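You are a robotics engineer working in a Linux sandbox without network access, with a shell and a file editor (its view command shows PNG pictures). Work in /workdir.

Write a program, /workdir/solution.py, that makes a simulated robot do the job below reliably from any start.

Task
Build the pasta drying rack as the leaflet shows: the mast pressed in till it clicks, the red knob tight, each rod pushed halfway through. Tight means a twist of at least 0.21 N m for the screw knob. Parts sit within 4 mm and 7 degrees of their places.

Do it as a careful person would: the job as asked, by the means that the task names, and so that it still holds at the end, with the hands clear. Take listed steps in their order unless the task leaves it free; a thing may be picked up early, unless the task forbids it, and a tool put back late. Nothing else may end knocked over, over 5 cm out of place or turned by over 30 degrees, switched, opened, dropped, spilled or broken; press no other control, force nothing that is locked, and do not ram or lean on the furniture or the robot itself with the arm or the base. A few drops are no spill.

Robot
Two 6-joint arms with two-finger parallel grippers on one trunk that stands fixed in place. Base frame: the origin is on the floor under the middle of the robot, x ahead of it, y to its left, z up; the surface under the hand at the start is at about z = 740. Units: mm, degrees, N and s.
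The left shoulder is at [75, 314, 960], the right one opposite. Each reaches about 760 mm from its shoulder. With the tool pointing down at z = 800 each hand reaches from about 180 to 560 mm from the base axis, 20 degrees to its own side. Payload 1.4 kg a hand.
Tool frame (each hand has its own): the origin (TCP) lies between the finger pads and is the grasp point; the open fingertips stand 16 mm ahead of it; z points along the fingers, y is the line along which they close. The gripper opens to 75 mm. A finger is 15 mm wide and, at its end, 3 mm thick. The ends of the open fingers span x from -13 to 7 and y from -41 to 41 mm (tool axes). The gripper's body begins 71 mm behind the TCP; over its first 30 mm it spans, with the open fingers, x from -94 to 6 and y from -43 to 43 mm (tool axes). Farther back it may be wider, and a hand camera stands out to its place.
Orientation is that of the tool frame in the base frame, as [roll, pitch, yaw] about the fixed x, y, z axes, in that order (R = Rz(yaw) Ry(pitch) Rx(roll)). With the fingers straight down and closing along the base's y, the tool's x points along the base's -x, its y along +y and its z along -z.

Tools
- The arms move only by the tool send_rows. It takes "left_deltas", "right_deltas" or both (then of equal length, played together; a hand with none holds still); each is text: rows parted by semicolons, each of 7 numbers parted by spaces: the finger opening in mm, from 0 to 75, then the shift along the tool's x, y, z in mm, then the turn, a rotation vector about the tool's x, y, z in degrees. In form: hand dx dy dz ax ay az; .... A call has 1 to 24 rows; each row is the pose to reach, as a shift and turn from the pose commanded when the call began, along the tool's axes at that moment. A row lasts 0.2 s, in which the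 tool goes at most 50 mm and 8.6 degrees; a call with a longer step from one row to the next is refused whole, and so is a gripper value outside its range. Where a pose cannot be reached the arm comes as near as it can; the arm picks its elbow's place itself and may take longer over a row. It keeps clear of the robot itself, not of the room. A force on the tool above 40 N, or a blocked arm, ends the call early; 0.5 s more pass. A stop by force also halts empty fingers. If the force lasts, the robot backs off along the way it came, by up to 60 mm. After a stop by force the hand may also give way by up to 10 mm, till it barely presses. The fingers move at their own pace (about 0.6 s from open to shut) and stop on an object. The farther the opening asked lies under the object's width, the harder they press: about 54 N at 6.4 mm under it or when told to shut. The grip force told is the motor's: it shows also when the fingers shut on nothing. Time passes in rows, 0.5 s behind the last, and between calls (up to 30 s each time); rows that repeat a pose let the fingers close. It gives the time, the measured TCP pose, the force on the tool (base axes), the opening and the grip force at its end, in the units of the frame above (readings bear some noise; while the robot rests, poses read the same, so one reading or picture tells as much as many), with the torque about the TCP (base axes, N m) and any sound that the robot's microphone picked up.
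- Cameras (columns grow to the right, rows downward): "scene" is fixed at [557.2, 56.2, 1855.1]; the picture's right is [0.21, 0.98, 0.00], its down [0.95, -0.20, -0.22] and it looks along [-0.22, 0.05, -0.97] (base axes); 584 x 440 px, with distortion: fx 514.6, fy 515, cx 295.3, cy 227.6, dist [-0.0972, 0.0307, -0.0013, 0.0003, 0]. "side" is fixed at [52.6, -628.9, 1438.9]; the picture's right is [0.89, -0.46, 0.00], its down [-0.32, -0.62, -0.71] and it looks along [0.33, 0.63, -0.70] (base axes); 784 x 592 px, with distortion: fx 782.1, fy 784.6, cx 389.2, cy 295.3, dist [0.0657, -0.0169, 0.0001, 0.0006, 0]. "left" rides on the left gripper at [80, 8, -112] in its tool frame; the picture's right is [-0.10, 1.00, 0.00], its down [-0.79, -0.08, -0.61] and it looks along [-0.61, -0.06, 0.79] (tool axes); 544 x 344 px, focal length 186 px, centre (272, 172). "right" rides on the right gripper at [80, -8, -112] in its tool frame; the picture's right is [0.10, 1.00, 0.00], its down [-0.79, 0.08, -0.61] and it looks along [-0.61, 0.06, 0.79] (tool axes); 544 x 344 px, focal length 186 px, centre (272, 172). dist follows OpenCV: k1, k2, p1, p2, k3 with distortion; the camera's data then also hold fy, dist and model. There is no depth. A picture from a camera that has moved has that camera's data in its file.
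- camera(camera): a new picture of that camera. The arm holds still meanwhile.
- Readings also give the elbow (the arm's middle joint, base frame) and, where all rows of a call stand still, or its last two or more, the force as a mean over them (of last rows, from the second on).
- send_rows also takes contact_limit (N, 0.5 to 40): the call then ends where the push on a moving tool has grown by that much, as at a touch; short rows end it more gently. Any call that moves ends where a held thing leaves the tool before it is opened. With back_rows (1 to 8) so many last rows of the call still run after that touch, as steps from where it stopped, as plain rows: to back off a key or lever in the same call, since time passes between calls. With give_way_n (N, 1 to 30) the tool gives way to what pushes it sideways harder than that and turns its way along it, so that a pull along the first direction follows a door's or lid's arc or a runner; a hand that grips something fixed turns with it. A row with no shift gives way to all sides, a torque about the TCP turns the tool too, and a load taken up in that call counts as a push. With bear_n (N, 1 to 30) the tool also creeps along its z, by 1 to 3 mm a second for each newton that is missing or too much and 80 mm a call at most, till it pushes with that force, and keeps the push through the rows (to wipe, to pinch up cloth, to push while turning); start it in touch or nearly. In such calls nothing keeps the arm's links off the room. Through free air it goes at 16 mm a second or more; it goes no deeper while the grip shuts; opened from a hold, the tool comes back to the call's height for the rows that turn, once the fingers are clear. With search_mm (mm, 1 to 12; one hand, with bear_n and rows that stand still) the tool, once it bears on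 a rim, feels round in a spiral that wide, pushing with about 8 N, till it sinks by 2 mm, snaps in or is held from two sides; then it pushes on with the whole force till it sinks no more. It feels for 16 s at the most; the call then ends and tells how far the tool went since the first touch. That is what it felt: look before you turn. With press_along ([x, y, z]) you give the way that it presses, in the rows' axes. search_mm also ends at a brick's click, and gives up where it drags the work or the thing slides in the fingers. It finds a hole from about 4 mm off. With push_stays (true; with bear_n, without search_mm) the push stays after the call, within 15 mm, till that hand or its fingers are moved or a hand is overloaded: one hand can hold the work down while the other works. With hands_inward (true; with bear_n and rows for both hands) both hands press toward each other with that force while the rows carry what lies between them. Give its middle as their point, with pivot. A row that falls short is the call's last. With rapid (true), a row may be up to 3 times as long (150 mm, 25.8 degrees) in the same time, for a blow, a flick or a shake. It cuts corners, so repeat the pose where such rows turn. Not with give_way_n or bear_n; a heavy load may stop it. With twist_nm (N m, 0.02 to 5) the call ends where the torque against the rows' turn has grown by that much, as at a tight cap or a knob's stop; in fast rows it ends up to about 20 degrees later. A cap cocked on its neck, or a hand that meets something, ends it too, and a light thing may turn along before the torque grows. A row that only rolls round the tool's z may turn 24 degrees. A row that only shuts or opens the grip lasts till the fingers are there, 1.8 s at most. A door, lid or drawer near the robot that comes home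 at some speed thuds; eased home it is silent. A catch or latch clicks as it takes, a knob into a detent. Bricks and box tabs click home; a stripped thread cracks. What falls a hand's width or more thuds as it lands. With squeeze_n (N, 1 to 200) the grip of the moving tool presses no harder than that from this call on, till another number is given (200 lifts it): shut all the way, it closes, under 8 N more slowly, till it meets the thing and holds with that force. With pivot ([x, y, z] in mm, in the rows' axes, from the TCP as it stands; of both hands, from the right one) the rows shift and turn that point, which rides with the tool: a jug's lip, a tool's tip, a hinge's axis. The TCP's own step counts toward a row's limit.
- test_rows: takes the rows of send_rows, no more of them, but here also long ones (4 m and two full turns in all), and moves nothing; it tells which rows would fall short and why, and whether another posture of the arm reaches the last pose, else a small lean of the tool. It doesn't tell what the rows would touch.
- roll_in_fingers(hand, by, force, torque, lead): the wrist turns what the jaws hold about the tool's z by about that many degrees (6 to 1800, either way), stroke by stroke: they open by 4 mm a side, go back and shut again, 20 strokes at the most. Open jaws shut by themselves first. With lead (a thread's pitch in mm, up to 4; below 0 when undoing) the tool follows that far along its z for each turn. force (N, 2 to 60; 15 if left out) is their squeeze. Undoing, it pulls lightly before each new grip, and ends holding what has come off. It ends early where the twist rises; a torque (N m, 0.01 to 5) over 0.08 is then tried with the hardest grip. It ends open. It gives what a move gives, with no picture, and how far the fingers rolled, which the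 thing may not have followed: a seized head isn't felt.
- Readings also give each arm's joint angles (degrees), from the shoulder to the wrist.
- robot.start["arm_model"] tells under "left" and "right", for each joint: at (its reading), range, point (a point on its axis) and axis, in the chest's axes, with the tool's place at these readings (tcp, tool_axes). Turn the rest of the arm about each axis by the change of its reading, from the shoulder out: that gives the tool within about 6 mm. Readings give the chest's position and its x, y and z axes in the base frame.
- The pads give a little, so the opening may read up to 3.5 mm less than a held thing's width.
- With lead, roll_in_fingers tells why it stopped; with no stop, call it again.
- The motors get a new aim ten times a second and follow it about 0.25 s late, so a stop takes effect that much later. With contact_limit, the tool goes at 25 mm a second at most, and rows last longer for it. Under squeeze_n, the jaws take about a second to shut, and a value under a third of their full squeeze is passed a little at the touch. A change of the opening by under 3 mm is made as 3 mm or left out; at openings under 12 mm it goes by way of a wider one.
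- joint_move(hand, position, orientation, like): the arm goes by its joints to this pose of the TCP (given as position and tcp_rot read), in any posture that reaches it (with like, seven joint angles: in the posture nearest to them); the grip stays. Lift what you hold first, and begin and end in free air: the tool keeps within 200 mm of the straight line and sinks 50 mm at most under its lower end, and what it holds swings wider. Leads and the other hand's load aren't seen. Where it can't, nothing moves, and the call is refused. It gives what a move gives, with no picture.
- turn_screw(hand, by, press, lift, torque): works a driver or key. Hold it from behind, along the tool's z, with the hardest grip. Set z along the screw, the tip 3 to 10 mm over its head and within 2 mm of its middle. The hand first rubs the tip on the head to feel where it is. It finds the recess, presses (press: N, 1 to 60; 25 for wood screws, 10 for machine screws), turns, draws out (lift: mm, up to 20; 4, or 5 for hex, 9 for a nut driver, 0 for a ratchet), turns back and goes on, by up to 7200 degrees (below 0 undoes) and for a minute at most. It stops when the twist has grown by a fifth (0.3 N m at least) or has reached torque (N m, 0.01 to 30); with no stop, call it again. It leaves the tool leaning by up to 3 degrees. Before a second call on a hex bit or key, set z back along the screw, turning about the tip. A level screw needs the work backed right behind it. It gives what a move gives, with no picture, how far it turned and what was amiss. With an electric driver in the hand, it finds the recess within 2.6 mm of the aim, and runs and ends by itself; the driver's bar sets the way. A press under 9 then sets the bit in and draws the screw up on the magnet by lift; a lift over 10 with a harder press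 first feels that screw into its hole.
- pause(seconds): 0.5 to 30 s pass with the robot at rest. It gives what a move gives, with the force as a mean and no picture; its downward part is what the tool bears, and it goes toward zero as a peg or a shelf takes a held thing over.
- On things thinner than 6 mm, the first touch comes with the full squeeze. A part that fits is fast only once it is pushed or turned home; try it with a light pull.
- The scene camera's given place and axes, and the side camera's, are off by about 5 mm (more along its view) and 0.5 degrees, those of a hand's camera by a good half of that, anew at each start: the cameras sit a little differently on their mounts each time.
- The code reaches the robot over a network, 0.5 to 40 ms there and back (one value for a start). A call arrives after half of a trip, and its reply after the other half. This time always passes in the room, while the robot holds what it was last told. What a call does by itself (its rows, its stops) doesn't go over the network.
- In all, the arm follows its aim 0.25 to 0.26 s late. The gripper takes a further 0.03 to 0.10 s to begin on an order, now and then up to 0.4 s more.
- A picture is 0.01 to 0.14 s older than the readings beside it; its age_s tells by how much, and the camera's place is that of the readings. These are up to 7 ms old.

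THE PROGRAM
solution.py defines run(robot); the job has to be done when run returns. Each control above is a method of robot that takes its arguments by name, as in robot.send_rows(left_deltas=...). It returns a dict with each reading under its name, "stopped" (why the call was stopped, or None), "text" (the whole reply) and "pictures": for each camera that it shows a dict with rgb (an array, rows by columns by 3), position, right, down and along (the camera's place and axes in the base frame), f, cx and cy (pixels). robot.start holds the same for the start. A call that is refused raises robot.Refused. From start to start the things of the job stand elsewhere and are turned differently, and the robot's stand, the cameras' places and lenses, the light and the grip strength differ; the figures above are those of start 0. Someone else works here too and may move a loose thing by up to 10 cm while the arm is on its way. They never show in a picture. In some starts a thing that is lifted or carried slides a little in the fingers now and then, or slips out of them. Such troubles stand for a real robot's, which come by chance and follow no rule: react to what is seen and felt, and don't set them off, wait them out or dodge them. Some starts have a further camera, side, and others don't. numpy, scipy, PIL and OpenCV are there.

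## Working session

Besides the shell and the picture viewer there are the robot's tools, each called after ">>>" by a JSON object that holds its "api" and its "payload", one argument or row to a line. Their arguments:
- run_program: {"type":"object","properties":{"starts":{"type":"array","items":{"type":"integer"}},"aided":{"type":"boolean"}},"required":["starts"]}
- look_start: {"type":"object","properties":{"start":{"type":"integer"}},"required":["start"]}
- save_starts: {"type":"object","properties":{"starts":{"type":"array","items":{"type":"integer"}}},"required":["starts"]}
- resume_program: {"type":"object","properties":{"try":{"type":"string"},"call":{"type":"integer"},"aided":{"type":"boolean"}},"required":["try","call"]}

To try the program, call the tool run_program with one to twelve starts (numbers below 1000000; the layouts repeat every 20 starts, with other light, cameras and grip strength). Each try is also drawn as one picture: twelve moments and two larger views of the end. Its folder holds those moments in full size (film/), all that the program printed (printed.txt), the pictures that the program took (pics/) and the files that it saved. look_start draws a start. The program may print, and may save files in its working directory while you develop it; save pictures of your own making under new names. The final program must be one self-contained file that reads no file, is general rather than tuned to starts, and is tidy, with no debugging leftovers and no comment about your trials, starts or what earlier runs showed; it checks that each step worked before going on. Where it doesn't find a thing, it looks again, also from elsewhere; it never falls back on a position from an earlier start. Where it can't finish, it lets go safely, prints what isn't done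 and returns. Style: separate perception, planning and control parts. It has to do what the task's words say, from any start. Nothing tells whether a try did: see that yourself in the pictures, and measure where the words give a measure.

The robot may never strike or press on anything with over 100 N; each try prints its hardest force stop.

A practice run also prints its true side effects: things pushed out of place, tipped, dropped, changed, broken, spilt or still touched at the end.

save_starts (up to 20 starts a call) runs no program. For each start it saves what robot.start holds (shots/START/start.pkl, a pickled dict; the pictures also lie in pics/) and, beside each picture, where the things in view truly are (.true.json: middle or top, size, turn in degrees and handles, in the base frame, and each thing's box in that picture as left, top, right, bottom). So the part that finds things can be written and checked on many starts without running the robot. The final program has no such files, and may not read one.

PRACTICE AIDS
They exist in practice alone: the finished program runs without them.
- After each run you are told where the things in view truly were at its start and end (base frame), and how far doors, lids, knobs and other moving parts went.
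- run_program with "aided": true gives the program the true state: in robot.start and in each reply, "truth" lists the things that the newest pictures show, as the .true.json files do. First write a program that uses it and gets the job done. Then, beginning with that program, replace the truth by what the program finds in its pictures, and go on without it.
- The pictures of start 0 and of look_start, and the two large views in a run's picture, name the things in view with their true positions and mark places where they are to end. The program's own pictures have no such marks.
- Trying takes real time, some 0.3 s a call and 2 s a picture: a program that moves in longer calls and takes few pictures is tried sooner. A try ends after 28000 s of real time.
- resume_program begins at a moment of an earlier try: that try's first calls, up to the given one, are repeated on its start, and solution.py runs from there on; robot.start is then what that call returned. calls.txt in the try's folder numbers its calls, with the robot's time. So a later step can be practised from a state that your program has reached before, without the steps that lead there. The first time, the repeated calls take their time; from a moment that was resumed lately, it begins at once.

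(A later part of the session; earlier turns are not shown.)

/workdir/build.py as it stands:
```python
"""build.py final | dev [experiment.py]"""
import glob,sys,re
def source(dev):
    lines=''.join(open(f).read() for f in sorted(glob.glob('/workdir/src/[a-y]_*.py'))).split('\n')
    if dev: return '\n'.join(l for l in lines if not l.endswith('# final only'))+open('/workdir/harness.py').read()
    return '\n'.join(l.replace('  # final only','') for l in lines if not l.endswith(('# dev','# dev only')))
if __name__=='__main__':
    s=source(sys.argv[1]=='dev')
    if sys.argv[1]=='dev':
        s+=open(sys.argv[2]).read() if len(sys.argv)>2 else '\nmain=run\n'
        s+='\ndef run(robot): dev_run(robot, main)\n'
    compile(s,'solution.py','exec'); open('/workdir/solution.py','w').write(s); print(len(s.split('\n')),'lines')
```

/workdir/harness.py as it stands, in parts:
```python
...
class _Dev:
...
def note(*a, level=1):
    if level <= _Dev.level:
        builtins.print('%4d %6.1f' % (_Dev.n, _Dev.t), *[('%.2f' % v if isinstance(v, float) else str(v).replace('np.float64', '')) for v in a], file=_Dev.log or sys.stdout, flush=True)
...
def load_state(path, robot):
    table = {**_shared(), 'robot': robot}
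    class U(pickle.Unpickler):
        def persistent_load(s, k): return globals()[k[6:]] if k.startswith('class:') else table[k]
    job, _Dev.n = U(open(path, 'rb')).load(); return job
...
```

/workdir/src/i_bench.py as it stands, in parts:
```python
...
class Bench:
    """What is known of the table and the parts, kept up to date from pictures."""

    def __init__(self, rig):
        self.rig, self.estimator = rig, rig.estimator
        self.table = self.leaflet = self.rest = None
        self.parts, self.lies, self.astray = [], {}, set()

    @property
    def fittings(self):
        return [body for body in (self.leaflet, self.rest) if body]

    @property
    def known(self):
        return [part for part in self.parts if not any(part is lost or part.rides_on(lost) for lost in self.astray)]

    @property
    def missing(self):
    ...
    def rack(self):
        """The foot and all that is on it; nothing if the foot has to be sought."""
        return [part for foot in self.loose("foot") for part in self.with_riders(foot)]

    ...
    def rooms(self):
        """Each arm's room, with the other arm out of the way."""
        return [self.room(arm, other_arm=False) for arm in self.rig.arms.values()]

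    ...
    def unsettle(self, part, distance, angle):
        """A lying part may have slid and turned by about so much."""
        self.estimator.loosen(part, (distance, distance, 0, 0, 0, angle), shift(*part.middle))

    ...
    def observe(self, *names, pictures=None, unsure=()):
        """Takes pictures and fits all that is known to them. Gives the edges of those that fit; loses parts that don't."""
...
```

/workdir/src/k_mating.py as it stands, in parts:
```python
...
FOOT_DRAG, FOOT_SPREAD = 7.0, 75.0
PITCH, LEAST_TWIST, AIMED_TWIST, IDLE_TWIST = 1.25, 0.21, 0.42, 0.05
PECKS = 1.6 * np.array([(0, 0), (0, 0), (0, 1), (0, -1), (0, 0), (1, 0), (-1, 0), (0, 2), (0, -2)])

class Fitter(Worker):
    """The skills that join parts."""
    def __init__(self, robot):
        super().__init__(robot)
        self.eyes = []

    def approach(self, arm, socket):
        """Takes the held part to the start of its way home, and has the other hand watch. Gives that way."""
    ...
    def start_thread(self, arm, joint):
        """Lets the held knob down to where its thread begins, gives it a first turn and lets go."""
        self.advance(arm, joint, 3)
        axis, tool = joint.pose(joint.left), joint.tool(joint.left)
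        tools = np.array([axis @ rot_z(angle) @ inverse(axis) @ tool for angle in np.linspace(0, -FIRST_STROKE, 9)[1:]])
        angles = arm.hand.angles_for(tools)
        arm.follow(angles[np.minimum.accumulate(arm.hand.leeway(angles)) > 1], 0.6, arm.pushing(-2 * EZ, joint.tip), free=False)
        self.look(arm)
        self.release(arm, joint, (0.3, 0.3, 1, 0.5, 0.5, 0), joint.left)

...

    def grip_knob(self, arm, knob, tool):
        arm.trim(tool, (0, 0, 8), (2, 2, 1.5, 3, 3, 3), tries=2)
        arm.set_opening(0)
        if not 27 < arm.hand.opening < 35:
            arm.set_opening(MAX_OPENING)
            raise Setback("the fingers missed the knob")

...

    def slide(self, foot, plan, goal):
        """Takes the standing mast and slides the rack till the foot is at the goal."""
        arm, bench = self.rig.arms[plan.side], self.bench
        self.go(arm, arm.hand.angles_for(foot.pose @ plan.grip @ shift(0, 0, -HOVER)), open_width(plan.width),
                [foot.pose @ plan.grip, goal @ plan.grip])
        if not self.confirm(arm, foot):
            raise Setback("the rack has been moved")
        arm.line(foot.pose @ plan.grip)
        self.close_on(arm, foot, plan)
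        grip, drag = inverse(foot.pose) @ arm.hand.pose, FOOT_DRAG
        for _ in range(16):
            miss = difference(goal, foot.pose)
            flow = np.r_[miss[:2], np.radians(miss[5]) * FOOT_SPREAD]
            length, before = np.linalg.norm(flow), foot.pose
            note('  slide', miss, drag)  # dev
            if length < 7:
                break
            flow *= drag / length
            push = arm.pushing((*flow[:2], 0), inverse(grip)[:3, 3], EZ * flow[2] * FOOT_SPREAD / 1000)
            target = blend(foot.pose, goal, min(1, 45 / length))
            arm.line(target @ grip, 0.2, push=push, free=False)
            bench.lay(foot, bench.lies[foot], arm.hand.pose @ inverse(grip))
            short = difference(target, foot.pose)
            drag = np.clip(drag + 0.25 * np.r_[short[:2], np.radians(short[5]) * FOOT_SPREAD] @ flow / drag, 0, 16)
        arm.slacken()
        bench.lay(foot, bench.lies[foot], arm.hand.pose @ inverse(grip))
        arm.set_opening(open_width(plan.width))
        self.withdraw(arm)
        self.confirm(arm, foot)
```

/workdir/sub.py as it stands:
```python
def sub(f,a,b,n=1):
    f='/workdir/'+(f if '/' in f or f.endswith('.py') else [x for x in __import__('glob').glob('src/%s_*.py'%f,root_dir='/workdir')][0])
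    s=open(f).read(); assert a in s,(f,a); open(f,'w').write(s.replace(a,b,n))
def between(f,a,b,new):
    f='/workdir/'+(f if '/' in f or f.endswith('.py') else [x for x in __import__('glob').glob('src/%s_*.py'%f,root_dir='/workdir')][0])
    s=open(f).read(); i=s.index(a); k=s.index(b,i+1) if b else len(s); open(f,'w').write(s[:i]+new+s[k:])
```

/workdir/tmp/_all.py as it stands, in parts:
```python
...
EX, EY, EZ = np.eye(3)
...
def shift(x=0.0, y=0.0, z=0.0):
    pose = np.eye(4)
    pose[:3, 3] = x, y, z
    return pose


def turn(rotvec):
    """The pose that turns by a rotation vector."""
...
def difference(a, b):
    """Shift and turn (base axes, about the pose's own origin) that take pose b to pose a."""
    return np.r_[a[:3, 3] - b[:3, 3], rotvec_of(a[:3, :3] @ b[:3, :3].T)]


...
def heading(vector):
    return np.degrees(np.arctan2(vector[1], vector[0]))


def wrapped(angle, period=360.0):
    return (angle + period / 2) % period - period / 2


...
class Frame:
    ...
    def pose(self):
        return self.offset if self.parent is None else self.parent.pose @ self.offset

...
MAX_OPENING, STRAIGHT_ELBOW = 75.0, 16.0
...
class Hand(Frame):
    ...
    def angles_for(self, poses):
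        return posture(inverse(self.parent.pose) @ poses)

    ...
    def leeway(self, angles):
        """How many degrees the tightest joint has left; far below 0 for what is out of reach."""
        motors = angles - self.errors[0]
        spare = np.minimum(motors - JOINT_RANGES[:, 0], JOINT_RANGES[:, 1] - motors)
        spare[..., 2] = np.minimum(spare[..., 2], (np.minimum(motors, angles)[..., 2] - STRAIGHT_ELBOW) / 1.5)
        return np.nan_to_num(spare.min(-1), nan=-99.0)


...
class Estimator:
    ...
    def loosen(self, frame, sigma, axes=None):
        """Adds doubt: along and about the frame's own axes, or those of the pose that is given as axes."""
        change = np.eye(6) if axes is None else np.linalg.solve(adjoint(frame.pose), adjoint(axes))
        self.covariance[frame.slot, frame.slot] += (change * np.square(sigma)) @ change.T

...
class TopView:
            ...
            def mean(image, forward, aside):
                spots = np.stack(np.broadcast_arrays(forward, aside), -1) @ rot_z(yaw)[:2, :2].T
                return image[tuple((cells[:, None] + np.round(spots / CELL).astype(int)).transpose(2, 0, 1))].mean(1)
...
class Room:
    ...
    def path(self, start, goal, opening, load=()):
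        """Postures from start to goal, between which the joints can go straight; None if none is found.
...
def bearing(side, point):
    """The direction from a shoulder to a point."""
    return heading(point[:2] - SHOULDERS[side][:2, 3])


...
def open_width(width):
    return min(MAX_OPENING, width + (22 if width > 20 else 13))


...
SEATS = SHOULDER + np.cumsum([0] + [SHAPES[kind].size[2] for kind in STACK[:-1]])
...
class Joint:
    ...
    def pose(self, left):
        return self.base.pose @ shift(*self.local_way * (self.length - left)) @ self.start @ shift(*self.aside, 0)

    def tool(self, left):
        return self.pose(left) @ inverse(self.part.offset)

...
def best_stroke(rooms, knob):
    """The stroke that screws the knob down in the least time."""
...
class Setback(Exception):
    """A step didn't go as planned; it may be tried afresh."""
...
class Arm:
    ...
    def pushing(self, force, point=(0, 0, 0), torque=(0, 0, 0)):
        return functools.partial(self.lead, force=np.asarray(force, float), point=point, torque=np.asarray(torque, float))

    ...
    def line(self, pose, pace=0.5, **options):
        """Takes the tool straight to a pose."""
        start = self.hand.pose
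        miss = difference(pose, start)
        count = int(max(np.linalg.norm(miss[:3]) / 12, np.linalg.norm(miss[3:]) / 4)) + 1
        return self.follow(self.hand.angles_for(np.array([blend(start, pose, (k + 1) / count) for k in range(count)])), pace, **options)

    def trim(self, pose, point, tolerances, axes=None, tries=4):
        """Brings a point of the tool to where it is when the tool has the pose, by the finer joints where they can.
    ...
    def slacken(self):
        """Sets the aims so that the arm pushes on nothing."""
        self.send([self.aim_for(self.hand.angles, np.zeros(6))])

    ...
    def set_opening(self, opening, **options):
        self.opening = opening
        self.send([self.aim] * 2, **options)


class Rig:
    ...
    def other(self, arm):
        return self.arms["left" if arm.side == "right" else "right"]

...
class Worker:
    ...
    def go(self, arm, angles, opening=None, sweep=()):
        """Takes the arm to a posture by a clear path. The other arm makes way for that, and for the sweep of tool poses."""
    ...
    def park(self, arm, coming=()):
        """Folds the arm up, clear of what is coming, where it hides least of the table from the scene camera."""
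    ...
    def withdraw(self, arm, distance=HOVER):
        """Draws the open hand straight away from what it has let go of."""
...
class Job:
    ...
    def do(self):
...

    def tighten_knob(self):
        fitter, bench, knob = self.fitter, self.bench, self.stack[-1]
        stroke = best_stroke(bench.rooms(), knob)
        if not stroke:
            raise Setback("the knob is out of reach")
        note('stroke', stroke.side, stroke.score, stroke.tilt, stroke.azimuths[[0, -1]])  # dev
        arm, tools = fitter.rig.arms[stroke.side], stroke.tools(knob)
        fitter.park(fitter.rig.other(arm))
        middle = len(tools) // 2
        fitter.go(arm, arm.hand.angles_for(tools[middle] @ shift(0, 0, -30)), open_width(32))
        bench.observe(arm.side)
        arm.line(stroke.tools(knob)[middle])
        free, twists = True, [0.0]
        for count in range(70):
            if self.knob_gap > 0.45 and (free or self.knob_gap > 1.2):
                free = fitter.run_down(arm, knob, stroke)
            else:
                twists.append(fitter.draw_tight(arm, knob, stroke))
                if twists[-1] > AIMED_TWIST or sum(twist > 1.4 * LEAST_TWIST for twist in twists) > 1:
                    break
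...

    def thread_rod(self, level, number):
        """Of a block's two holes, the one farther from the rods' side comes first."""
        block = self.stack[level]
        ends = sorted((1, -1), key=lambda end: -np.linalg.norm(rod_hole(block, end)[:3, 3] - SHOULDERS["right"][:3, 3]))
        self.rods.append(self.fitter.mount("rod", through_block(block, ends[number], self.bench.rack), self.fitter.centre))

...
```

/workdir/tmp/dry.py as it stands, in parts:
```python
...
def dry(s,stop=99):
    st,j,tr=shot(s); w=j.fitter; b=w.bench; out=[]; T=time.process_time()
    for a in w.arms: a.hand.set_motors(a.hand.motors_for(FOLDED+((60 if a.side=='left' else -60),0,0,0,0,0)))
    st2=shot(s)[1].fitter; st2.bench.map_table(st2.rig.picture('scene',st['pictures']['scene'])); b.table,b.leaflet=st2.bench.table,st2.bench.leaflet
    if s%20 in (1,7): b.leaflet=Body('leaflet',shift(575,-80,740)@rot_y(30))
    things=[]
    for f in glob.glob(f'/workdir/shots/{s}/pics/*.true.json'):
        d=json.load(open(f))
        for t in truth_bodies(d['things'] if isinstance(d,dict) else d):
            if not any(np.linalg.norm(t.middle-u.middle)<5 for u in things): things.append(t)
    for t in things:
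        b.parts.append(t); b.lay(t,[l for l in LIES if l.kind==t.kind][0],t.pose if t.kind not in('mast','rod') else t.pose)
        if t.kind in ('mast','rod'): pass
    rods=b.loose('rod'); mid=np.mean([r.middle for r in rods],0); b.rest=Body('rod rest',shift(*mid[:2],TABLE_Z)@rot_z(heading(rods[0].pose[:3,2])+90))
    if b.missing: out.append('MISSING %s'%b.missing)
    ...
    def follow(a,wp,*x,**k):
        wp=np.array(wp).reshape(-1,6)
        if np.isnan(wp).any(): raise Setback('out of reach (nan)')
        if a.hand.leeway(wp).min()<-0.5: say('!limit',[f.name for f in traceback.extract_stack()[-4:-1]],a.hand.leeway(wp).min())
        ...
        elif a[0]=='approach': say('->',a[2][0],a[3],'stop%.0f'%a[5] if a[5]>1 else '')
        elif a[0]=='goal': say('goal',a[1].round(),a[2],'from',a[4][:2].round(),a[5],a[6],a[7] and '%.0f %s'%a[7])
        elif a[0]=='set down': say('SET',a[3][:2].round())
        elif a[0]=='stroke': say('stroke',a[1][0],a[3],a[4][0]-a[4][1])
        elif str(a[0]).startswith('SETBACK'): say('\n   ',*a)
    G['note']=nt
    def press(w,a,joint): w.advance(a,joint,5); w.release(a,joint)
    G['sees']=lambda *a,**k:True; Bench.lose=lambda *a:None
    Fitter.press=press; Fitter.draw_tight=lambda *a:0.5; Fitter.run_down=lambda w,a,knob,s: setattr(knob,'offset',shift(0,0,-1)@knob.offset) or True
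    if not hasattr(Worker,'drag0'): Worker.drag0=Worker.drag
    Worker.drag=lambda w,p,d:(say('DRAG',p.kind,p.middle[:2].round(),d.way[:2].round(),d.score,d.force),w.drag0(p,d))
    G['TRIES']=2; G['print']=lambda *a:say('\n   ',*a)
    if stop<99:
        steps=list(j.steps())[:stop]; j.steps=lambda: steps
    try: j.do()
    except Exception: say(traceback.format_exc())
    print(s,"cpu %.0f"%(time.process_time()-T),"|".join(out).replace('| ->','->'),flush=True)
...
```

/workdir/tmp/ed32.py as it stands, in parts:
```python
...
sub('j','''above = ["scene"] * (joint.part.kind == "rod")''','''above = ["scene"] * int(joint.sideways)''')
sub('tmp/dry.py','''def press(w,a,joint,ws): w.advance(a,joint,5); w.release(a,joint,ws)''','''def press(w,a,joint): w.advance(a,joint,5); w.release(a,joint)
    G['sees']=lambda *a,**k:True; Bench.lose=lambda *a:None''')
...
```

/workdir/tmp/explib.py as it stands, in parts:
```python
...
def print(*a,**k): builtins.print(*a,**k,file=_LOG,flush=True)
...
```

```bash
cd /workdir && cp -r src tmp/src_028 && grep -n "def rack" -A8 src/i_bench.py && grep -n "def unsettle" -A8 src/i_bench.py && cat > tmp/ed35.py <<'EOF'
import sys; sys.path.insert(0,'/workdir')
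from sub import *
sub('k','''PITCH, LEAST_TWIST, AIMED_TWIST, IDLE_TWIST = 1.25, 0.21, 0.42, 0.05
''','''PITCH, FRESH_START = 1.25, 135
LEAST_TWIST, AIMED_TWIST, IDLE_TWIST = 0.21, 0.42, 0.05
''')
sub('k','''        self.eyes = []

''','''        self.eyes, self.wound = [], 0.0

''')
sub('k','''        arm.follow(angles[np.minimum.accumulate(arm.hand.leeway(angles)) > 1], 0.6, arm.pushing(-2 * EZ, joint.tip), free=False)
''','''        arm.follow(angles[np.minimum.accumulate(arm.hand.leeway(angles)) > 1], 0.6, arm.pushing(-2 * EZ, joint.tip), free=False)
        self.wound = difference(before, arm.hand.pose)[5]
''')
sub('k','''        axis, tool = joint.pose(joint.left), joint.tool(joint.left)
''','''        axis, tool, before = joint.pose(joint.left), joint.tool(joint.left), arm.hand.pose
''')
between('k','    def grip_knob(','    def slide(','')
s=open('/workdir/src/k_mating.py').read().rstrip('\n')+'''


class Winder:
    """Screws the knob down and up, stroke by stroke. The fitter keeps count of the degrees since the thread's start."""

    def __init__(self, fitter, knob):
        self.fitter, self.bench, self.knob, self.strokes = fitter, fitter.bench, knob, 0
        self.stroke = best_stroke(self.bench.rooms(), knob)
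        if not self.stroke:
            raise Setback("the knob is out of reach")
        note('stroke', self.stroke.side, self.stroke.score, self.stroke.tilt, self.stroke.azimuths[[0, -1]])  # dev
        self.arm = fitter.rig.arms[self.stroke.side]

    @property
    def gap(self):
        return self.knob.offset[2, 3] - SEATS[-1]

    def reach(self):
        """Sets the open fingers round the knob."""
        arm, middle = self.arm, len(self.stroke.azimuths) // 2
        self.fitter.park(self.fitter.rig.other(arm))
        self.fitter.go(arm, arm.hand.angles_for(self.stroke.tools(self.knob)[middle] @ shift(0, 0, -30)), open_width(32))
        self.bench.observe(arm.side)
        arm.line(self.stroke.tools(self.knob)[middle])

    def let_go(self):
        self.arm.slacken()
        self.arm.set_opening(open_width(32))

    def look(self):
        """Measures the gap under the knob, and how far the rack has turned along."""
        foot = self.bench.rack[0]
        self.let_go()
        before = foot.pose
        self.bench.unsettle(foot, 1, 1.5)
        self.bench.observe(self.arm.side)
        self.fitter.wound += difference(foot.pose, before)[5]
        note('  gap', self.gap, 'wound', self.fitter.wound, spy(self))  # dev

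    @contextlib.contextmanager
    def gripping(self, azimuths):
        """Takes the open fingers round to the first azimuth and shuts them. Gives the postures for the others, and counts the turn."""
        arm, knob, stroke = self.arm, self.knob, self.stroke
        self.strokes += 1
        if self.strokes % 3 == 0:
            self.look()
        arm.slacken()
        arm.opening = open_width(32)
        now = azimuths[0] + wrapped(heading(arm.hand.pose[:3, 2]) - azimuths[0])
        arm.follow(arm.hand.angles_for(stroke.tools(knob, np.linspace(now, azimuths[0], 14)[1:])), 1.1)
        tools = stroke.tools(knob, azimuths)
        arm.trim(tools[0], (0, 0, 8), (2, 2, 1.5, 3, 3, 3), tries=2)
        arm.set_opening(0)
        if not 27 < arm.hand.opening < 35:
            arm.set_opening(MAX_OPENING)
            raise Setback("the fingers missed the knob")
        before = arm.hand.pose
        try:
            yield arm.hand.angles_for(tools[1:])
        finally:
            turned = difference(before, arm.hand.pose)[5]
            self.fitter.wound += turned
            knob.offset = shift(0, 0, -PITCH * turned / 360) @ knob.offset
            self.fitter.estimator.loosen(knob, (0, 0, 0.25, 0, 0, 0))

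    def turn_briskly(self, azimuths):
        """One stroke in one go. Tells whether it went through without much of a twist."""
        with contextlib.suppress(Stopped), self.gripping(azimuths) as postures:
            self.arm.follow(postures, 1.1, free=False, twist_nm=0.3)
            return True
        self.look()
        return False

    def turn_slowly(self, way, span):
        """One stroke in steps, where the arm feels the twist best, up to the twist aimed at; way -1 undoes. Gives the twists."""
        azimuths, twists = self.stroke.azimuths, [0.0]
        middle = np.clip(bearing(self.arm.side, self.knob.middle), azimuths[-1] + 20, azimuths[0] - 20)
        with self.gripping(azimuths[np.abs(azimuths - middle) < span / 2 + 2][::way]) as postures:
            for angles in postures:
                self.arm.follow([angles], 0.4, free=False, rest=2)
                twists.append(way * self.fitter.rig.readings[self.arm.side + "_torque"][2] - IDLE_TWIST)
                if np.mean(twists[-2:]) > AIMED_TWIST:
                    break
        note('  twists', way, np.array(twists))  # dev
        return twists

    def screw_down(self):
        """Turns the knob till the twist aimed at is felt, or till an ample twist rises no more."""
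        free, ample = True, 0
        for _ in range(70):
            if self.gap > 0.45 and (free or self.gap > 1.2):
                free = self.turn_briskly(self.stroke.azimuths)
                continue
            twist = np.mean(self.turn_slowly(1, 56)[-2:])
            ample += twist > 1.4 * LEAST_TWIST
            if twist > AIMED_TWIST or ample > 1:
                return
        raise Setback("the knob doesn't come to its seat")

    def unscrew(self):
        """Undoes the knob past the start of its thread, so that it will take hold an eighth of a turn from where it did."""
        for _ in range(70):
            steps = round((self.fitter.wound + FRESH_START) / 4)
            if steps < 2:
                break
            self.turn_briskly(self.stroke.azimuths[::-1][:steps + 1])
        note('  unscrewed', self.fitter.wound, spy(self))  # dev
        self.fitter.wound = 0.0

    def tighten(self):
        """Draws the knob tight and tries it backwards; if it has only met a stop and comes loose, it is screwed on afresh.

        Gives the twist that it held against.
        """
        self.reach()
        for failures in range(6):
            if failures and failures % 2 == 0:
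                self.unscrew()
            self.screw_down()
            held = max(self.turn_slowly(-1, 8))
            if held > LEAST_TWIST:
                break
        self.screw_down()
        self.let_go()
        self.fitter.withdraw(self.arm)
        return held
'''
open('/workdir/src/k_mating.py','w').write(s)
between('l','''    @property
    def knob_gap''','    def thread_rod(','''    def tighten_knob(self):
        winder = Winder(self.fitter, self.stack[-1])
        held = winder.tighten()
        self.bench.unsettle(self.foot, 2, 3)
        for part in self.stack:
            self.fitter.estimator.loosen(part, (0.2, 0.2, 0.2, 0, 0, 1.5))
        self.bench.observe(winder.arm.side, "scene")
        if held <= LEAST_TWIST:
            raise Setback("the knob doesn't hold")
        print(f"The knob holds against a twist of {held:.2f} N m.")

''')
sub('tmp/dry.py',"Fitter.draw_tight=lambda *a:0.5; Fitter.run_down=lambda w,a,knob,s: setattr(knob,'offset',shift(0,0,-1)@knob.offset) or True",
 "Winder.turn_slowly=lambda *a:[0.5,0.5]; Winder.turn_briskly=lambda w,az: setattr(w.knob,'offset',shift(0,0,-1)@w.knob.offset) or True")
EOF
python3 tmp/ed35.py && cat >> harness.py <<'EOF'


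def spy(winder):
    robot = winder.fitter.rig.robot
    if not getattr(_Dev, 'spy', False): return ''
    t = robot.camera(camera='scene').get('truth'); t = t['things'] if isinstance(t, dict) else t
    d = {x['name']: x for x in t or []}
    if 'screw knob' not in d: return None
    rel = d['screw knob']['yaw'] - heading(winder.bench.rack[1].pose[:3, 0])
    return 'rel %.0f z %.0f capture %.0f' % (rel % 360, d['screw knob']['centre'][2], (rel + winder.fitter.wound) % 90)
EOF
cat > tmp/e38.py <<'EOF'
def main(robot):
    k = int(os.getcwd().split('start')[-1]); _Dev.snaps = False; _Dev.spy = True
    j = load_state(f'/workdir/runs/028_start{k}/state_step10.pkl', robot)
    steps = list(j.steps())[:12]; j.steps = lambda: steps
    global save_state; save_state = lambda *a: None
    j.do()
EOF
python3 build.py dev tmp/e38.py; grep -n "STATE step10" runs/028_start8[1345]/log.txt; cat harness.py | head -80
```

```text
45:    def rack(self):
46-        """The foot and all that is on it; nothing if the foot has to be sought."""
47-        return [part for foot in self.loose("foot") for part in self.with_riders(foot)]
48-
49-    def room(self, arm, without=(), other_arm=True, also=()):
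50-        other = self.rig.other(arm)
51-        bodies = [part for part in self.parts if part not in (arm.held, *without) and (other_arm or part is not other.held)]
52-        bodies += [STAND, *furniture(self.table), *self.fittings, *also]
53-        return Room(arm.hand, bodies + arm_bodies(other.hand) * other_arm)
67:    def unsettle(self, part, distance, angle):
68-        """A lying part may have slid and turned by about so much."""
69-        self.estimator.loosen(part, (distance, distance, 0, 0, 0, angle), shift(*part.middle))
70-
71-    def jolt(self, distance, angle):
72-        """The rack may have been pushed by about so much."""
73-        for foot in self.loose("foot"):
74-            self.unsettle(foot, distance, angle)
75-
3224 lines
runs/028_start81/log.txt:278: 292  446.2 STATE step10 call 292
runs/028_start83/log.txt:262: 268  395.0 STATE step10 call 268
runs/028_start84/log.txt:243: 243  366.2 STATE step10 call 243
runs/028_start85/log.txt:317: 360  536.4 STATE step10 call 360


# ---- development harness (not part of the final program) ----
import builtins, pickle, traceback, time, os, io, sys
np.set_printoptions(precision=2, suppress=True, linewidth=220, formatter={'float': lambda v: '%.2f' % v})
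class _Dev:
    log = None; robot = None; calls = None; first = 0; traces = []; level = 1; pics = True; snaps = True; n = 0; t = 0; start = None
def note(*a, level=1):
    if level <= _Dev.level:
        builtins.print('%4d %6.1f' % (_Dev.n, _Dev.t), *[('%.2f' % v if isinstance(v, float) else str(v).replace('np.float64', '')) for v in a], file=_Dev.log or sys.stdout, flush=True)
def show(edges, estimator):
    p = edges.picture; name = getattr(p, 'tag', 'x')
    if len(edges):
        note('  pic', name, 'sup %.2f/%d' % edges.support(), ' '.join('%s:%.2f/%d' % (b.kind[:5], *edges.support(b)) for b in edges.bodies if edges.support(b)[1] > 5 and edges.support(b)[0] < .8))
    if _Dev.pics:
        s = 2; im = cv2.resize((255 * (p.rgb / 255) ** 0.75).astype(np.uint8)[:, :, ::-1], None, fx=s, fy=s, interpolation=cv2.INTER_CUBIC)
        if len(edges):
            trust = edges.misses(0.7)[1]
            for u, o, w in zip(p.project(edges.points())[0], edges.outline, trust):
                cv2.circle(im, tuple(np.round(((u + 0.5) * s - 0.5) * 16).astype(int)), 12, (0, 0, 255) if o and w < .1 else (0, 255, 255) if o else (255, 0, 255), -1, cv2.LINE_AA, 4)
        os.makedirs('fit', exist_ok=True); cv2.imwrite('fit/%s.jpg' % name, im, [1, 88])
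def trace(arm, start, wanted, free):
    _Dev.traces.append((_Dev.n, arm.side, start, wanted, arm.hand.motors, arm.aim, arm.ways, free, arm.held and arm.held.kind, arm.carrying(arm.hand.angles)))
class _Robot:
    def __init__(s, robot): s.r = robot; s.start = robot.start; s.Refused = robot.Refused
    def __getattr__(s, name):
        def call(**k):
            o = getattr(s.r, name)(**k); _Dev.n += 1; _Dev.t = o.get('t', _Dev.t); pickle.dump((name, k, o), _Dev.calls); _Dev.first = _Dev.first or _Dev.n
            if o.get('stopped') or 'short' in o['text']: note('!!', ' | '.join(l for l in o['text'].split('\n') if 'stop' in l or 'short' in l))
            for l in o['text'].split('\n'):
                if any(w in l for w in ('sound', 'heard', 'click', 'thud', 'crack')): note('SOUND', l, [k for k in o if not k.startswith(('left', 'right', 'chest'))])
            return o
        return call
_picture = Rig.picture
def _tagged(self, name, data=None):
    p = _picture(self, name, data); p.tag = '%04d_%s' % (_Dev.n, name); return p
Rig.picture = _tagged
def _shared():
    return {**{'shape' + k: v for k, v in SHAPES.items()}, **{'lie%d' % k: v for k, v in enumerate(LIES)}, 'stand': STAND}
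def save_state(job, name, quiet=False):
    ids = {id(v): k for k, v in _shared().items()}
    class P(pickle.Pickler):
        def persistent_id(s, o):
            if isinstance(o, _Robot) or type(o).__name__ == 'Replay': return 'robot'
            if isinstance(o, type) and globals().get(o.__name__) is o: return 'class:' + o.__name__
            return ids.get(id(o))
    os.makedirs('st', exist_ok=True)
    with open(('st/%s.pkl' if quiet else 'state_%s.pkl') % name, 'wb') as f: P(f).dump((job, _Dev.n))
    if not quiet: note('STATE', name, 'call', _Dev.n)
def load_state(path, robot):
    table = {**_shared(), 'robot': robot}
    class U(pickle.Unpickler):
        def persistent_load(s, k): return globals()[k[6:]] if k.startswith('class:') else table[k]
    job, _Dev.n = U(open(path, 'rb')).load(); return job
def _snap(cls, name):
    inner = getattr(cls, name)
    def outer(self, *a, **k):
        if _Dev.log and _Dev.snaps: save_state((self, name, a, k), '%04d_%s' % (_Dev.n, name), True)
        return inner(self, *a, **k)
    setattr(cls, name, outer)
for _n in ('inspect', 'confirm'): _snap(Worker, _n)
def dev_run(robot, main):
    _Dev.calls = open('log.pkl', 'wb'); pickle.dump(robot.start, _Dev.calls); _Dev.log = open('log.txt', 'w'); t = time.process_time(); w = time.time()
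    try: main(_Robot(robot))
    except BaseException: note(traceback.format_exc()); builtins.print('CRASH', traceback.format_exc()[-300:])
    note('END cpu %.0f real %.0f' % (time.process_time() - t, time.time() - w))
    _Dev.calls.close(); open('first.txt', 'w').write(str(_Dev.first)); note('mem', __import__('resource').getrusage(0).ru_maxrss // 1024); pickle.dump(_Dev.traces, open('traces.pkl', 'wb'))


def spy(winder):
    robot = winder.fitter.rig.robot
    if not getattr(_Dev, 'spy', False): return ''
    t = robot.camera(camera='scene').get('truth'); t = t['things'] if isinstance(t, dict) else t
    d = {x['name']: x for x in t or []}
    if 'screw knob' not in d: return None
    rel = d['screw knob']['yaw'] - heading(winder.bench.rack[1].pose[:3, 0])
    return 'rel %.0f z %.0f capture %.0f' % (rel % 360, d['screw knob']['centre'][2], (rel + winder.fitter.wound) % 90)
```

```bash
cd /workdir && cat > tmp/ed36.py <<'EOF'
import sys; sys.path.insert(0,'/workdir')
from sub import *
sub('k','''    def __init__(self, fitter, knob):
        self.fitter, self.bench, self.knob, self.strokes = fitter, fitter.bench, knob, 0
''','''    def __init__(self, fitter, foot, knob):
        self.fitter, self.bench, self.foot, self.knob, self.strokes = fitter, fitter.bench, foot, knob, 0
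''')
sub('k','''        foot = self.bench.rack[0]
        self.let_go()
        before = foot.pose
        self.bench.unsettle(foot, 1, 1.5)
        self.bench.observe(self.arm.side)
        self.fitter.wound += difference(foot.pose, before)[5]
''','''        self.let_go()
        before = self.foot.pose
        self.bench.unsettle(self.foot, 1, 1.5)
        self.bench.observe(self.arm.side)
        self.fitter.wound += difference(self.foot.pose, before)[5]
''')
sub('l','Winder(self.fitter, self.stack[-1])','Winder(self.fitter, self.foot, self.stack[-1])')
EOF
python3 tmp/ed36.py; python3 build.py dev tmp/e38.py; ./py tmp/dry.py 3 | tail -c 600
```

```text
3223 lines
3 cpu 13 take knob l -4|SET [539.00 300.00]|take mast l -15|-> l -12 |goal [370.00 40.00] 95 from [559.00 -19.00] 107 [] -9 left|take short  l -8|-> l -5 |take spacer r -13|-> r -10 stop15|take medium l -10|-> l -7 |take spacer l -18|-> l -12 |take long b l -6|-> l -3 |take collar l -12|-> l -10 |take knob l -5|-> l -3 |stroke l 44 120|
    The knob holds against a twist of 0.50 N m.|take rod l -19|-> l -13 |take rod r -8|-> r -3 |take rod r -18|-> r -10 |take rod r -6|-> r -1 |take rod r -13|-> r -7 |take rod r -8|-> r -1 |
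    The rack is built.
```

>>> {"api": "resume_program", "payload": {
  "try": "028_start84",
  "call": 243,
  "aided": true
}}

```text
start 84: the program ran to its end; ended at 1570 s after 669 calls; force stops 0; side effects: none; picture: runs/033_start84/film.png
truly, at the start (base frame, mm): marble foot middle [421.0, 24.0, 755.0], turned -82.0 degrees; short cross block middle [393.0, 246.0, 752.0], turned 158.0 degrees; drying rod middle [474.0, -134.0, 757.0], turned -80.0 degrees; drying rod middle [480.0, -170.0, 757.0], turned -80.0 degrees; square spacer middle [595.0, 337.0, 753.0], turned -145.0 degrees; medium cross block middle [489.0, 270.0, 752.0], turned 71.0 degrees; drying rod middle [487.0, -205.0, 757.0], turned -80.0 degrees; drying rod middle [494.0, -241.0, 757.0], turned -80.0 degrees; square spacer middle [530.0, 519.0, 753.0], turned -140.0 degrees; long cross block middle [361.0, 388.0, 752.0], turned 41.0 degrees; drying rod middle [500.0, -276.0, 757.0], turned -80.0 degrees; drying rod middle [507.0, -311.0, 757.0], turned -80.0 degrees; round collar middle [632.0, 236.0, 744.0], turned 12.0 degrees; rack mast middle [464.0, 152.0, 754.0], turned -90.0 degrees; screw knob middle [297.0, 271.0, 753.0], turned 49.0 degrees; rod rest middle [490.0, -223.0, 749.0], turned -80.0 degrees
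truly, at the end (base frame, mm): marble foot middle [375.0, 54.0, 755.0], turned -91.0 degrees; short cross block middle [376.0, 54.0, 932.0], turned 89.0 degrees; drying rod middle [474.0, -134.0, 757.0], turned -80.0 degrees; drying rod middle [480.0, -170.0, 757.0], turned -80.0 degrees; square spacer middle [375.0, 54.0, 957.0], turned -91.0 degrees; medium cross block middle [375.0, 54.0, 982.0], turned -1.0 degrees; drying rod middle [487.0, -205.0, 757.0], turned -80.0 degrees; drying rod middle [494.0, -241.0, 757.0], turned -80.0 degrees; square spacer middle [375.0, 54.0, 1007.0], turned 180.0 degrees; long cross block middle [375.0, 54.0, 1032.0], turned -91.0 degrees; drying rod middle [500.0, -276.0, 757.0], turned -80.0 degrees; drying rod middle [507.0, -311.0, 757.0], turned -80.0 degrees; round collar middle [375.0, 54.0, 1048.0], turned -56.0 degrees; rack mast middle [375.0, 54.0, 910.0], turned -91.0 degrees; screw knob middle [375.0, 54.0, 1066.0], turned 131.0 degrees
The knob holds against a twist of 0.37 N m.
The rack is built.
```

```bash
cd /workdir; grep -v " pic \|trials\|push\|align\|in hand" runs/033_start84/log.txt | cut -c1-190
```

```text
 243    0.0 take knob right -5.21 [-2.18 -8.11 22.22] [0.23 0.73 -0.64]
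 251  380.0 at grip [0.19 -0.67 0.11 1.16 -0.45 -0.06]
 252  381.6 grip width 30.80 31.60
 254  383.4 approach knob right -3.93 stop 0.00 [364.51 29.65 1073.71] [0.33 0.73 -0.60]
 256  393.7 doubts [0.65 0.81 1.30]
 284  423.9 released knob 7.06 [-0.02 -0.07 0.00 -0.12 0.21 0.00] [1.00 48.00 0.65 31.00]
 284  423.9 DONE set the knob on
 284  423.9 stroke left 9.60 44 [19.73 -100.27]
 300  457.3   gap 6.07 wound 299.02 rel 97 z 1072 capture 36
 321  498.6   gap 4.73 wound 657.78 rel 96 z 1071 capture 34
 340  538.3   gap 3.41 wound 1017.21 rel 95 z 1070 capture 33
 358  576.0   gap 2.22 wound 1376.25 rel 94 z 1069 capture 31
 376  613.8   gap 0.92 wound 1735.86 rel 93 z 1067 capture 29
 404  669.3   twists 1 [0.00 -0.01 0.01 0.03 0.01 0.02 0.03 0.02 0.06 0.01 0.01 0.03 0.04 0.05 0.04]
 408  671.1   gap -0.19 wound 2030.79 rel 156 z 1066 capture 27
 426  701.4   twists 1 [0.00 0.04 0.00 0.05 0.01 0.04 -0.01 0.05 0.04 0.02 0.06 0.03 0.06 0.01 0.02]
 444  731.3   twists 1 [0.00 0.05 0.04 0.00 0.02 0.03 0.03 0.04 0.05 0.02 0.04 0.02 0.02 0.06 0.02]
 462  761.2   twists 1 [0.00 0.03 0.02 0.00 0.03 0.03 -0.01 0.03 0.07 0.03 0.05 0.09 0.06 0.01 0.06]
 466  763.1   gap -0.76 wound 2196.57 rel 350 z 1066 capture 27
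 484  793.1   twists 1 [0.00 0.07 0.07 0.01 0.09 0.06 0.05 0.08 0.05 0.06 0.10 0.07 0.07 0.06 0.05]
 502  823.0   twists 1 [0.00 0.03 0.08 0.09 0.09 0.08 0.06 0.09 0.10 0.10 0.11 0.10 0.14 0.13 0.14]
 518  850.5   twists 1 [0.00 0.10 0.16 0.14 0.11 0.11 0.17 0.21 0.20 0.25 0.22 0.23 0.51 0.57]
 522  852.4   gap -0.99 wound 2354.15 rel 195 z 1065 capture 30
 527  860.3   twists -1 [0.00 0.12 0.10]
 535  873.3   twists 1 [0.00 0.12 0.14 0.33 0.42 0.62]
 540  880.8   twists -1 [0.00 0.14 0.10]
 544  882.7   gap -0.68 wound 2356.51 rel 203 z 1065 capture 40
 549  889.9 !! stopped in row 4 (left hand): the torque grew by the amount asked; the commanded pose is now the measured one
 555  893.3   gap -0.75 wound 2349.88 rel 210 z 1065 capture 40
 567  915.5   gap 0.18 wound 2112.24 rel 90 z 1066 capture 42
 584  955.0   gap 1.53 wound 1752.04 rel 91 z 1067 capture 43
 601  993.3   gap 2.72 wound 1392.15 rel 92 z 1069 capture 44
 617 1029.1   gap 3.89 wound 1031.74 rel 92 z 1070 capture 44
 633 1065.9   gap 5.18 wound 672.29 rel 92 z 1071 capture 45
 653 1107.9   gap 6.32 wound 314.14 rel 91 z 1072 capture 46
 670 1144.8   gap 7.66 wound -45.33 rel 92 z 1073 capture 47
 676 1155.5   unscrewed -133.54 rel 180 z 1073 capture 47
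 690 1179.2   gap 6.34 wound 239.44 rel 301 z 1073 capture 1
 708 1217.6   gap 4.98 wound 599.17 rel 302 z 1071 capture 1
 729 1258.4   gap 3.64 wound 958.67 rel 303 z 1070 capture 2
 747 1296.4   gap 2.32 wound 1317.47 rel 304 z 1069 capture 2
 765 1336.9   gap 1.07 wound 1677.65 rel 303 z 1068 capture 1
 793 1392.2   twists 1 [0.00 0.02 0.02 0.01 0.00 0.01 0.03 0.03 0.05 0.02 0.03 0.03 0.05 0.01 0.03]
 797 1394.1   gap -0.06 wound 1973.81 rel 7 z 1067 capture 1
 815 1424.6   twists 1 [0.00 0.05 0.05 0.00 0.03 0.05 0.03 0.04 0.04 0.01 0.00 0.03 0.02 0.01 0.02]
 834 1455.4   twists 1 [0.00 0.04 0.04 -0.02 0.02 0.03 0.03 0.04 0.02 0.03 0.05 0.04 0.08 0.03 0.03]
 853 1486.1   twists 1 [0.00 0.02 0.02 0.02 0.01 0.07 0.05 0.00 0.07 0.05 0.03 0.04 0.03 0.02 0.03]
 857 1488.1   gap -0.60 wound 2143.35 rel 195 z 1066 capture 88
 875 1518.3   twists 1 [0.00 0.06 0.05 0.04 0.06 0.02 0.09 0.12 0.11 0.17 0.18 0.19 0.29 0.32 0.29]
 884 1533.3   twists 1 [0.00 0.42 0.35 0.32 0.44 0.48]
 890 1541.8   twists -1 [0.00 0.37 0.31]
 894 1543.7   gap -0.68 wound 2208.03 rel 139 z 1066 capture 7
 904 1559.9   twists 1 [0.00 0.40 0.39 0.41 0.36 0.42 0.49]
 909 1563.5 DONE tighten the knob
 912 1569.5 END cpu 16 real 2447
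 912 1569.5 mem 133
```

```bash
cd /workdir && grep -v "trials" runs/028_start94/log.txt | awk '/STATE step01/,/STATE step03/' | cut -c1-200 | head -120
```

```text
  17   37.1 STATE step01 call 17
  17   37.1 take knob left -6.79 [-1.35 0.00 23.80] [-0.09 -0.00 -1.00]
  20   44.3   pic 0020_left sup 0.95/612 foot:0.65/46 long :0.72/18
  20   44.3 SETBACK at 'make room for the rack': the knob has been moved  ['attempt', 'make_room', 'clear_away', 'take']
  24   50.2   pic 0024_scene sup 1.00/1213 
  24   50.2 found knob [192.10 -7.30 753.00] True
  24   50.2   pic 0024_scene sup 1.00/29 
  24   50.2 take knob left -6.12 [-1.35 0.00 23.72] [-0.09 -0.00 -1.00]
  26   56.0   pic 0026_left sup 0.96/600 foot:0.66/47
  26   56.0 SETBACK at 'make room for the rack': the knob has been moved  ['attempt', 'make_room', 'clear_away', 'take']
  30   61.9   pic 0030_scene sup 1.00/1213 
  30   61.9 found knob [192.14 -7.86 753.00] True
  30   61.9   pic 0030_scene sup 1.00/29 
  30   61.9 take knob left -6.14 [-1.35 0.00 23.72] [-0.09 -0.00 -1.00]
  32   67.7   rack pushed? [19.29 9.46]
  32   67.7   pic 0032_left sup 0.95/606 foot:0.65/48
  32   67.7 SETBACK at 'make room for the rack': the knob has been moved  ['attempt', 'make_room', 'clear_away', 'take']
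  36   74.0   pic 0036_scene sup 1.00/1213 
  36   74.0 found knob [192.89 -7.41 753.00] True
  36   74.0   pic 0036_scene sup 1.00/29 
  36   74.0 take knob left -5.56 [-1.35 -0.00 23.72] [-0.09 -0.00 -1.00]
  38   79.7   pic 0038_left sup 0.95/621 foot:0.67/48 long :0.60/20
  41   83.7 at grip [-0.72 0.06 0.35 0.19 -0.31 -0.21]
  42   84.8 grip width 30.40 31.60
  44   86.7   pic 0044_left sup 0.97/730 
  44   86.7 in hand [2.86 -0.10 4.28 0.22 17.64 0.01] [1.00 20.00]
  44   86.7 set down knob -0.60 [510.00 309.00 740.00]
  46   91.3   pic 0046_left sup 0.95/133 space:0.62/16
  46   91.3 in hand [-0.04 -0.20 0.17 0.18 0.04 -0.04] [1.00 20.00]
  54  100.2   pic 0054_left sup 0.94/170 foot:0.12/8
  54  100.2 DONE make room for the rack
  54  100.2 STATE step02 call 54
  54  100.2 take mast left -13.95 [-7.19 0.01 149.05] [-0.26 0.01 -0.97]
  57  103.8   pic 0057_left sup 0.97/545 
  60  107.7 at grip [0.08 -0.75 -0.20 -0.11 -0.22 -0.51]
  61  108.9 grip width 27.40 28.00
  63  110.6   pic 0063_left sup 0.98/549 
  63  110.6 in hand [0.89 -0.56 -2.11 0.13 0.83 -0.23] [1.00 53.00]
  63  110.6 approach mast left -10.76 stop 0.00 [355.61 58.12 901.91] [0.96 0.16 -0.24]
  64  116.0 doubts [0.85 1.29 1.80]
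  67  121.8   pic 0066_left sup 0.80/56 
  67  121.8   pic 0067_right sup 1.00/305 
  67  121.8 in hand [-0.54 -0.19 4.06 -0.06 -1.07 -0.07] [0.80 56.00 1.00 42.00]
  67  121.8   align True 37.19 [5.37 -0.37 0.00 -0.30 -0.89 0.18] [0.43 0.39]
  72  126.2   pic 0071_left sup 0.82/56 
  72  126.2   pic 0072_right sup 1.00/296 
  72  126.2 in hand [0.12 0.01 -0.74 0.02 0.08 -0.03] [0.82 56.00 1.00 39.00]
  72  126.2   align True 5.32 [-0.24 -1.42 0.00 -0.23 0.09 -0.09] [0.40 0.35]
  75  130.0   push 0.0 N left 16.56 [-0.41 0.63 0.00 0.22 -0.04 -0.15] [-0.18 0.78 0.28 -1.65 -1.56 0.37]
  76  131.3   push 0.0 N left 9.72 [-0.29 0.03 0.00 0.15 -0.03 -0.15] [0.23 0.77 0.39 -1.73 -0.72 -0.52]
  77  132.8   push 8.0 N left 1.53 [-1.43 -0.77 0.00 -0.43 0.75 -0.09] [0.04 1.85 1.42 3.63 2.39 0.38]
  78  134.8   push 14.0 N left 1.91 [1.01 -1.24 0.00 -0.14 -0.76 0.19] [0.12 3.87 3.00 7.55 6.35 0.35]
  79  136.5   push 18.0 N left 2.51 [1.56 -0.57 0.00 -0.29 -0.28 0.40] [0.32 3.31 2.85 11.23 9.83 -0.11]
  80  137.2 !! left hand out of reach, approached as far as the arm can: row 1 (row 1: the arm would meet the robot's body; short by 29.0 mm and 7.0 degrees)
  83  139.9 !! left hand out of reach, approached as far as the arm can: row 3 (row 3: the arm would meet the robot's body; short by 13.0 mm and 3.0 degrees)
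  86  142.5 !! left hand out of reach, approached as far as the arm can: row 3 (row 3: the arm would meet the robot's body; short by 5.0 mm and 1.0 degrees)
  89  145.3 !! left hand out of reach, approached as far as the arm can: row 3 (row 3: the arm would meet the robot's body; short by 18.0 mm and 4.0 degrees)
  89  145.3 SOUND heard: snap ['stopped', 'text', 't', 'heard', 'pictures']
  96  150.8   pic 0095_left sup 0.99/76 
  96  150.8   pic 0096_right sup 0.99/321 
  96  150.8 released mast 0.14 [0.11 -0.17 0.00 -0.06 0.03 0.03] [0.99 76.00 0.97 60.00]
  96  150.8 DONE press the mast in
  96  150.8 STATE step03 call 96
```

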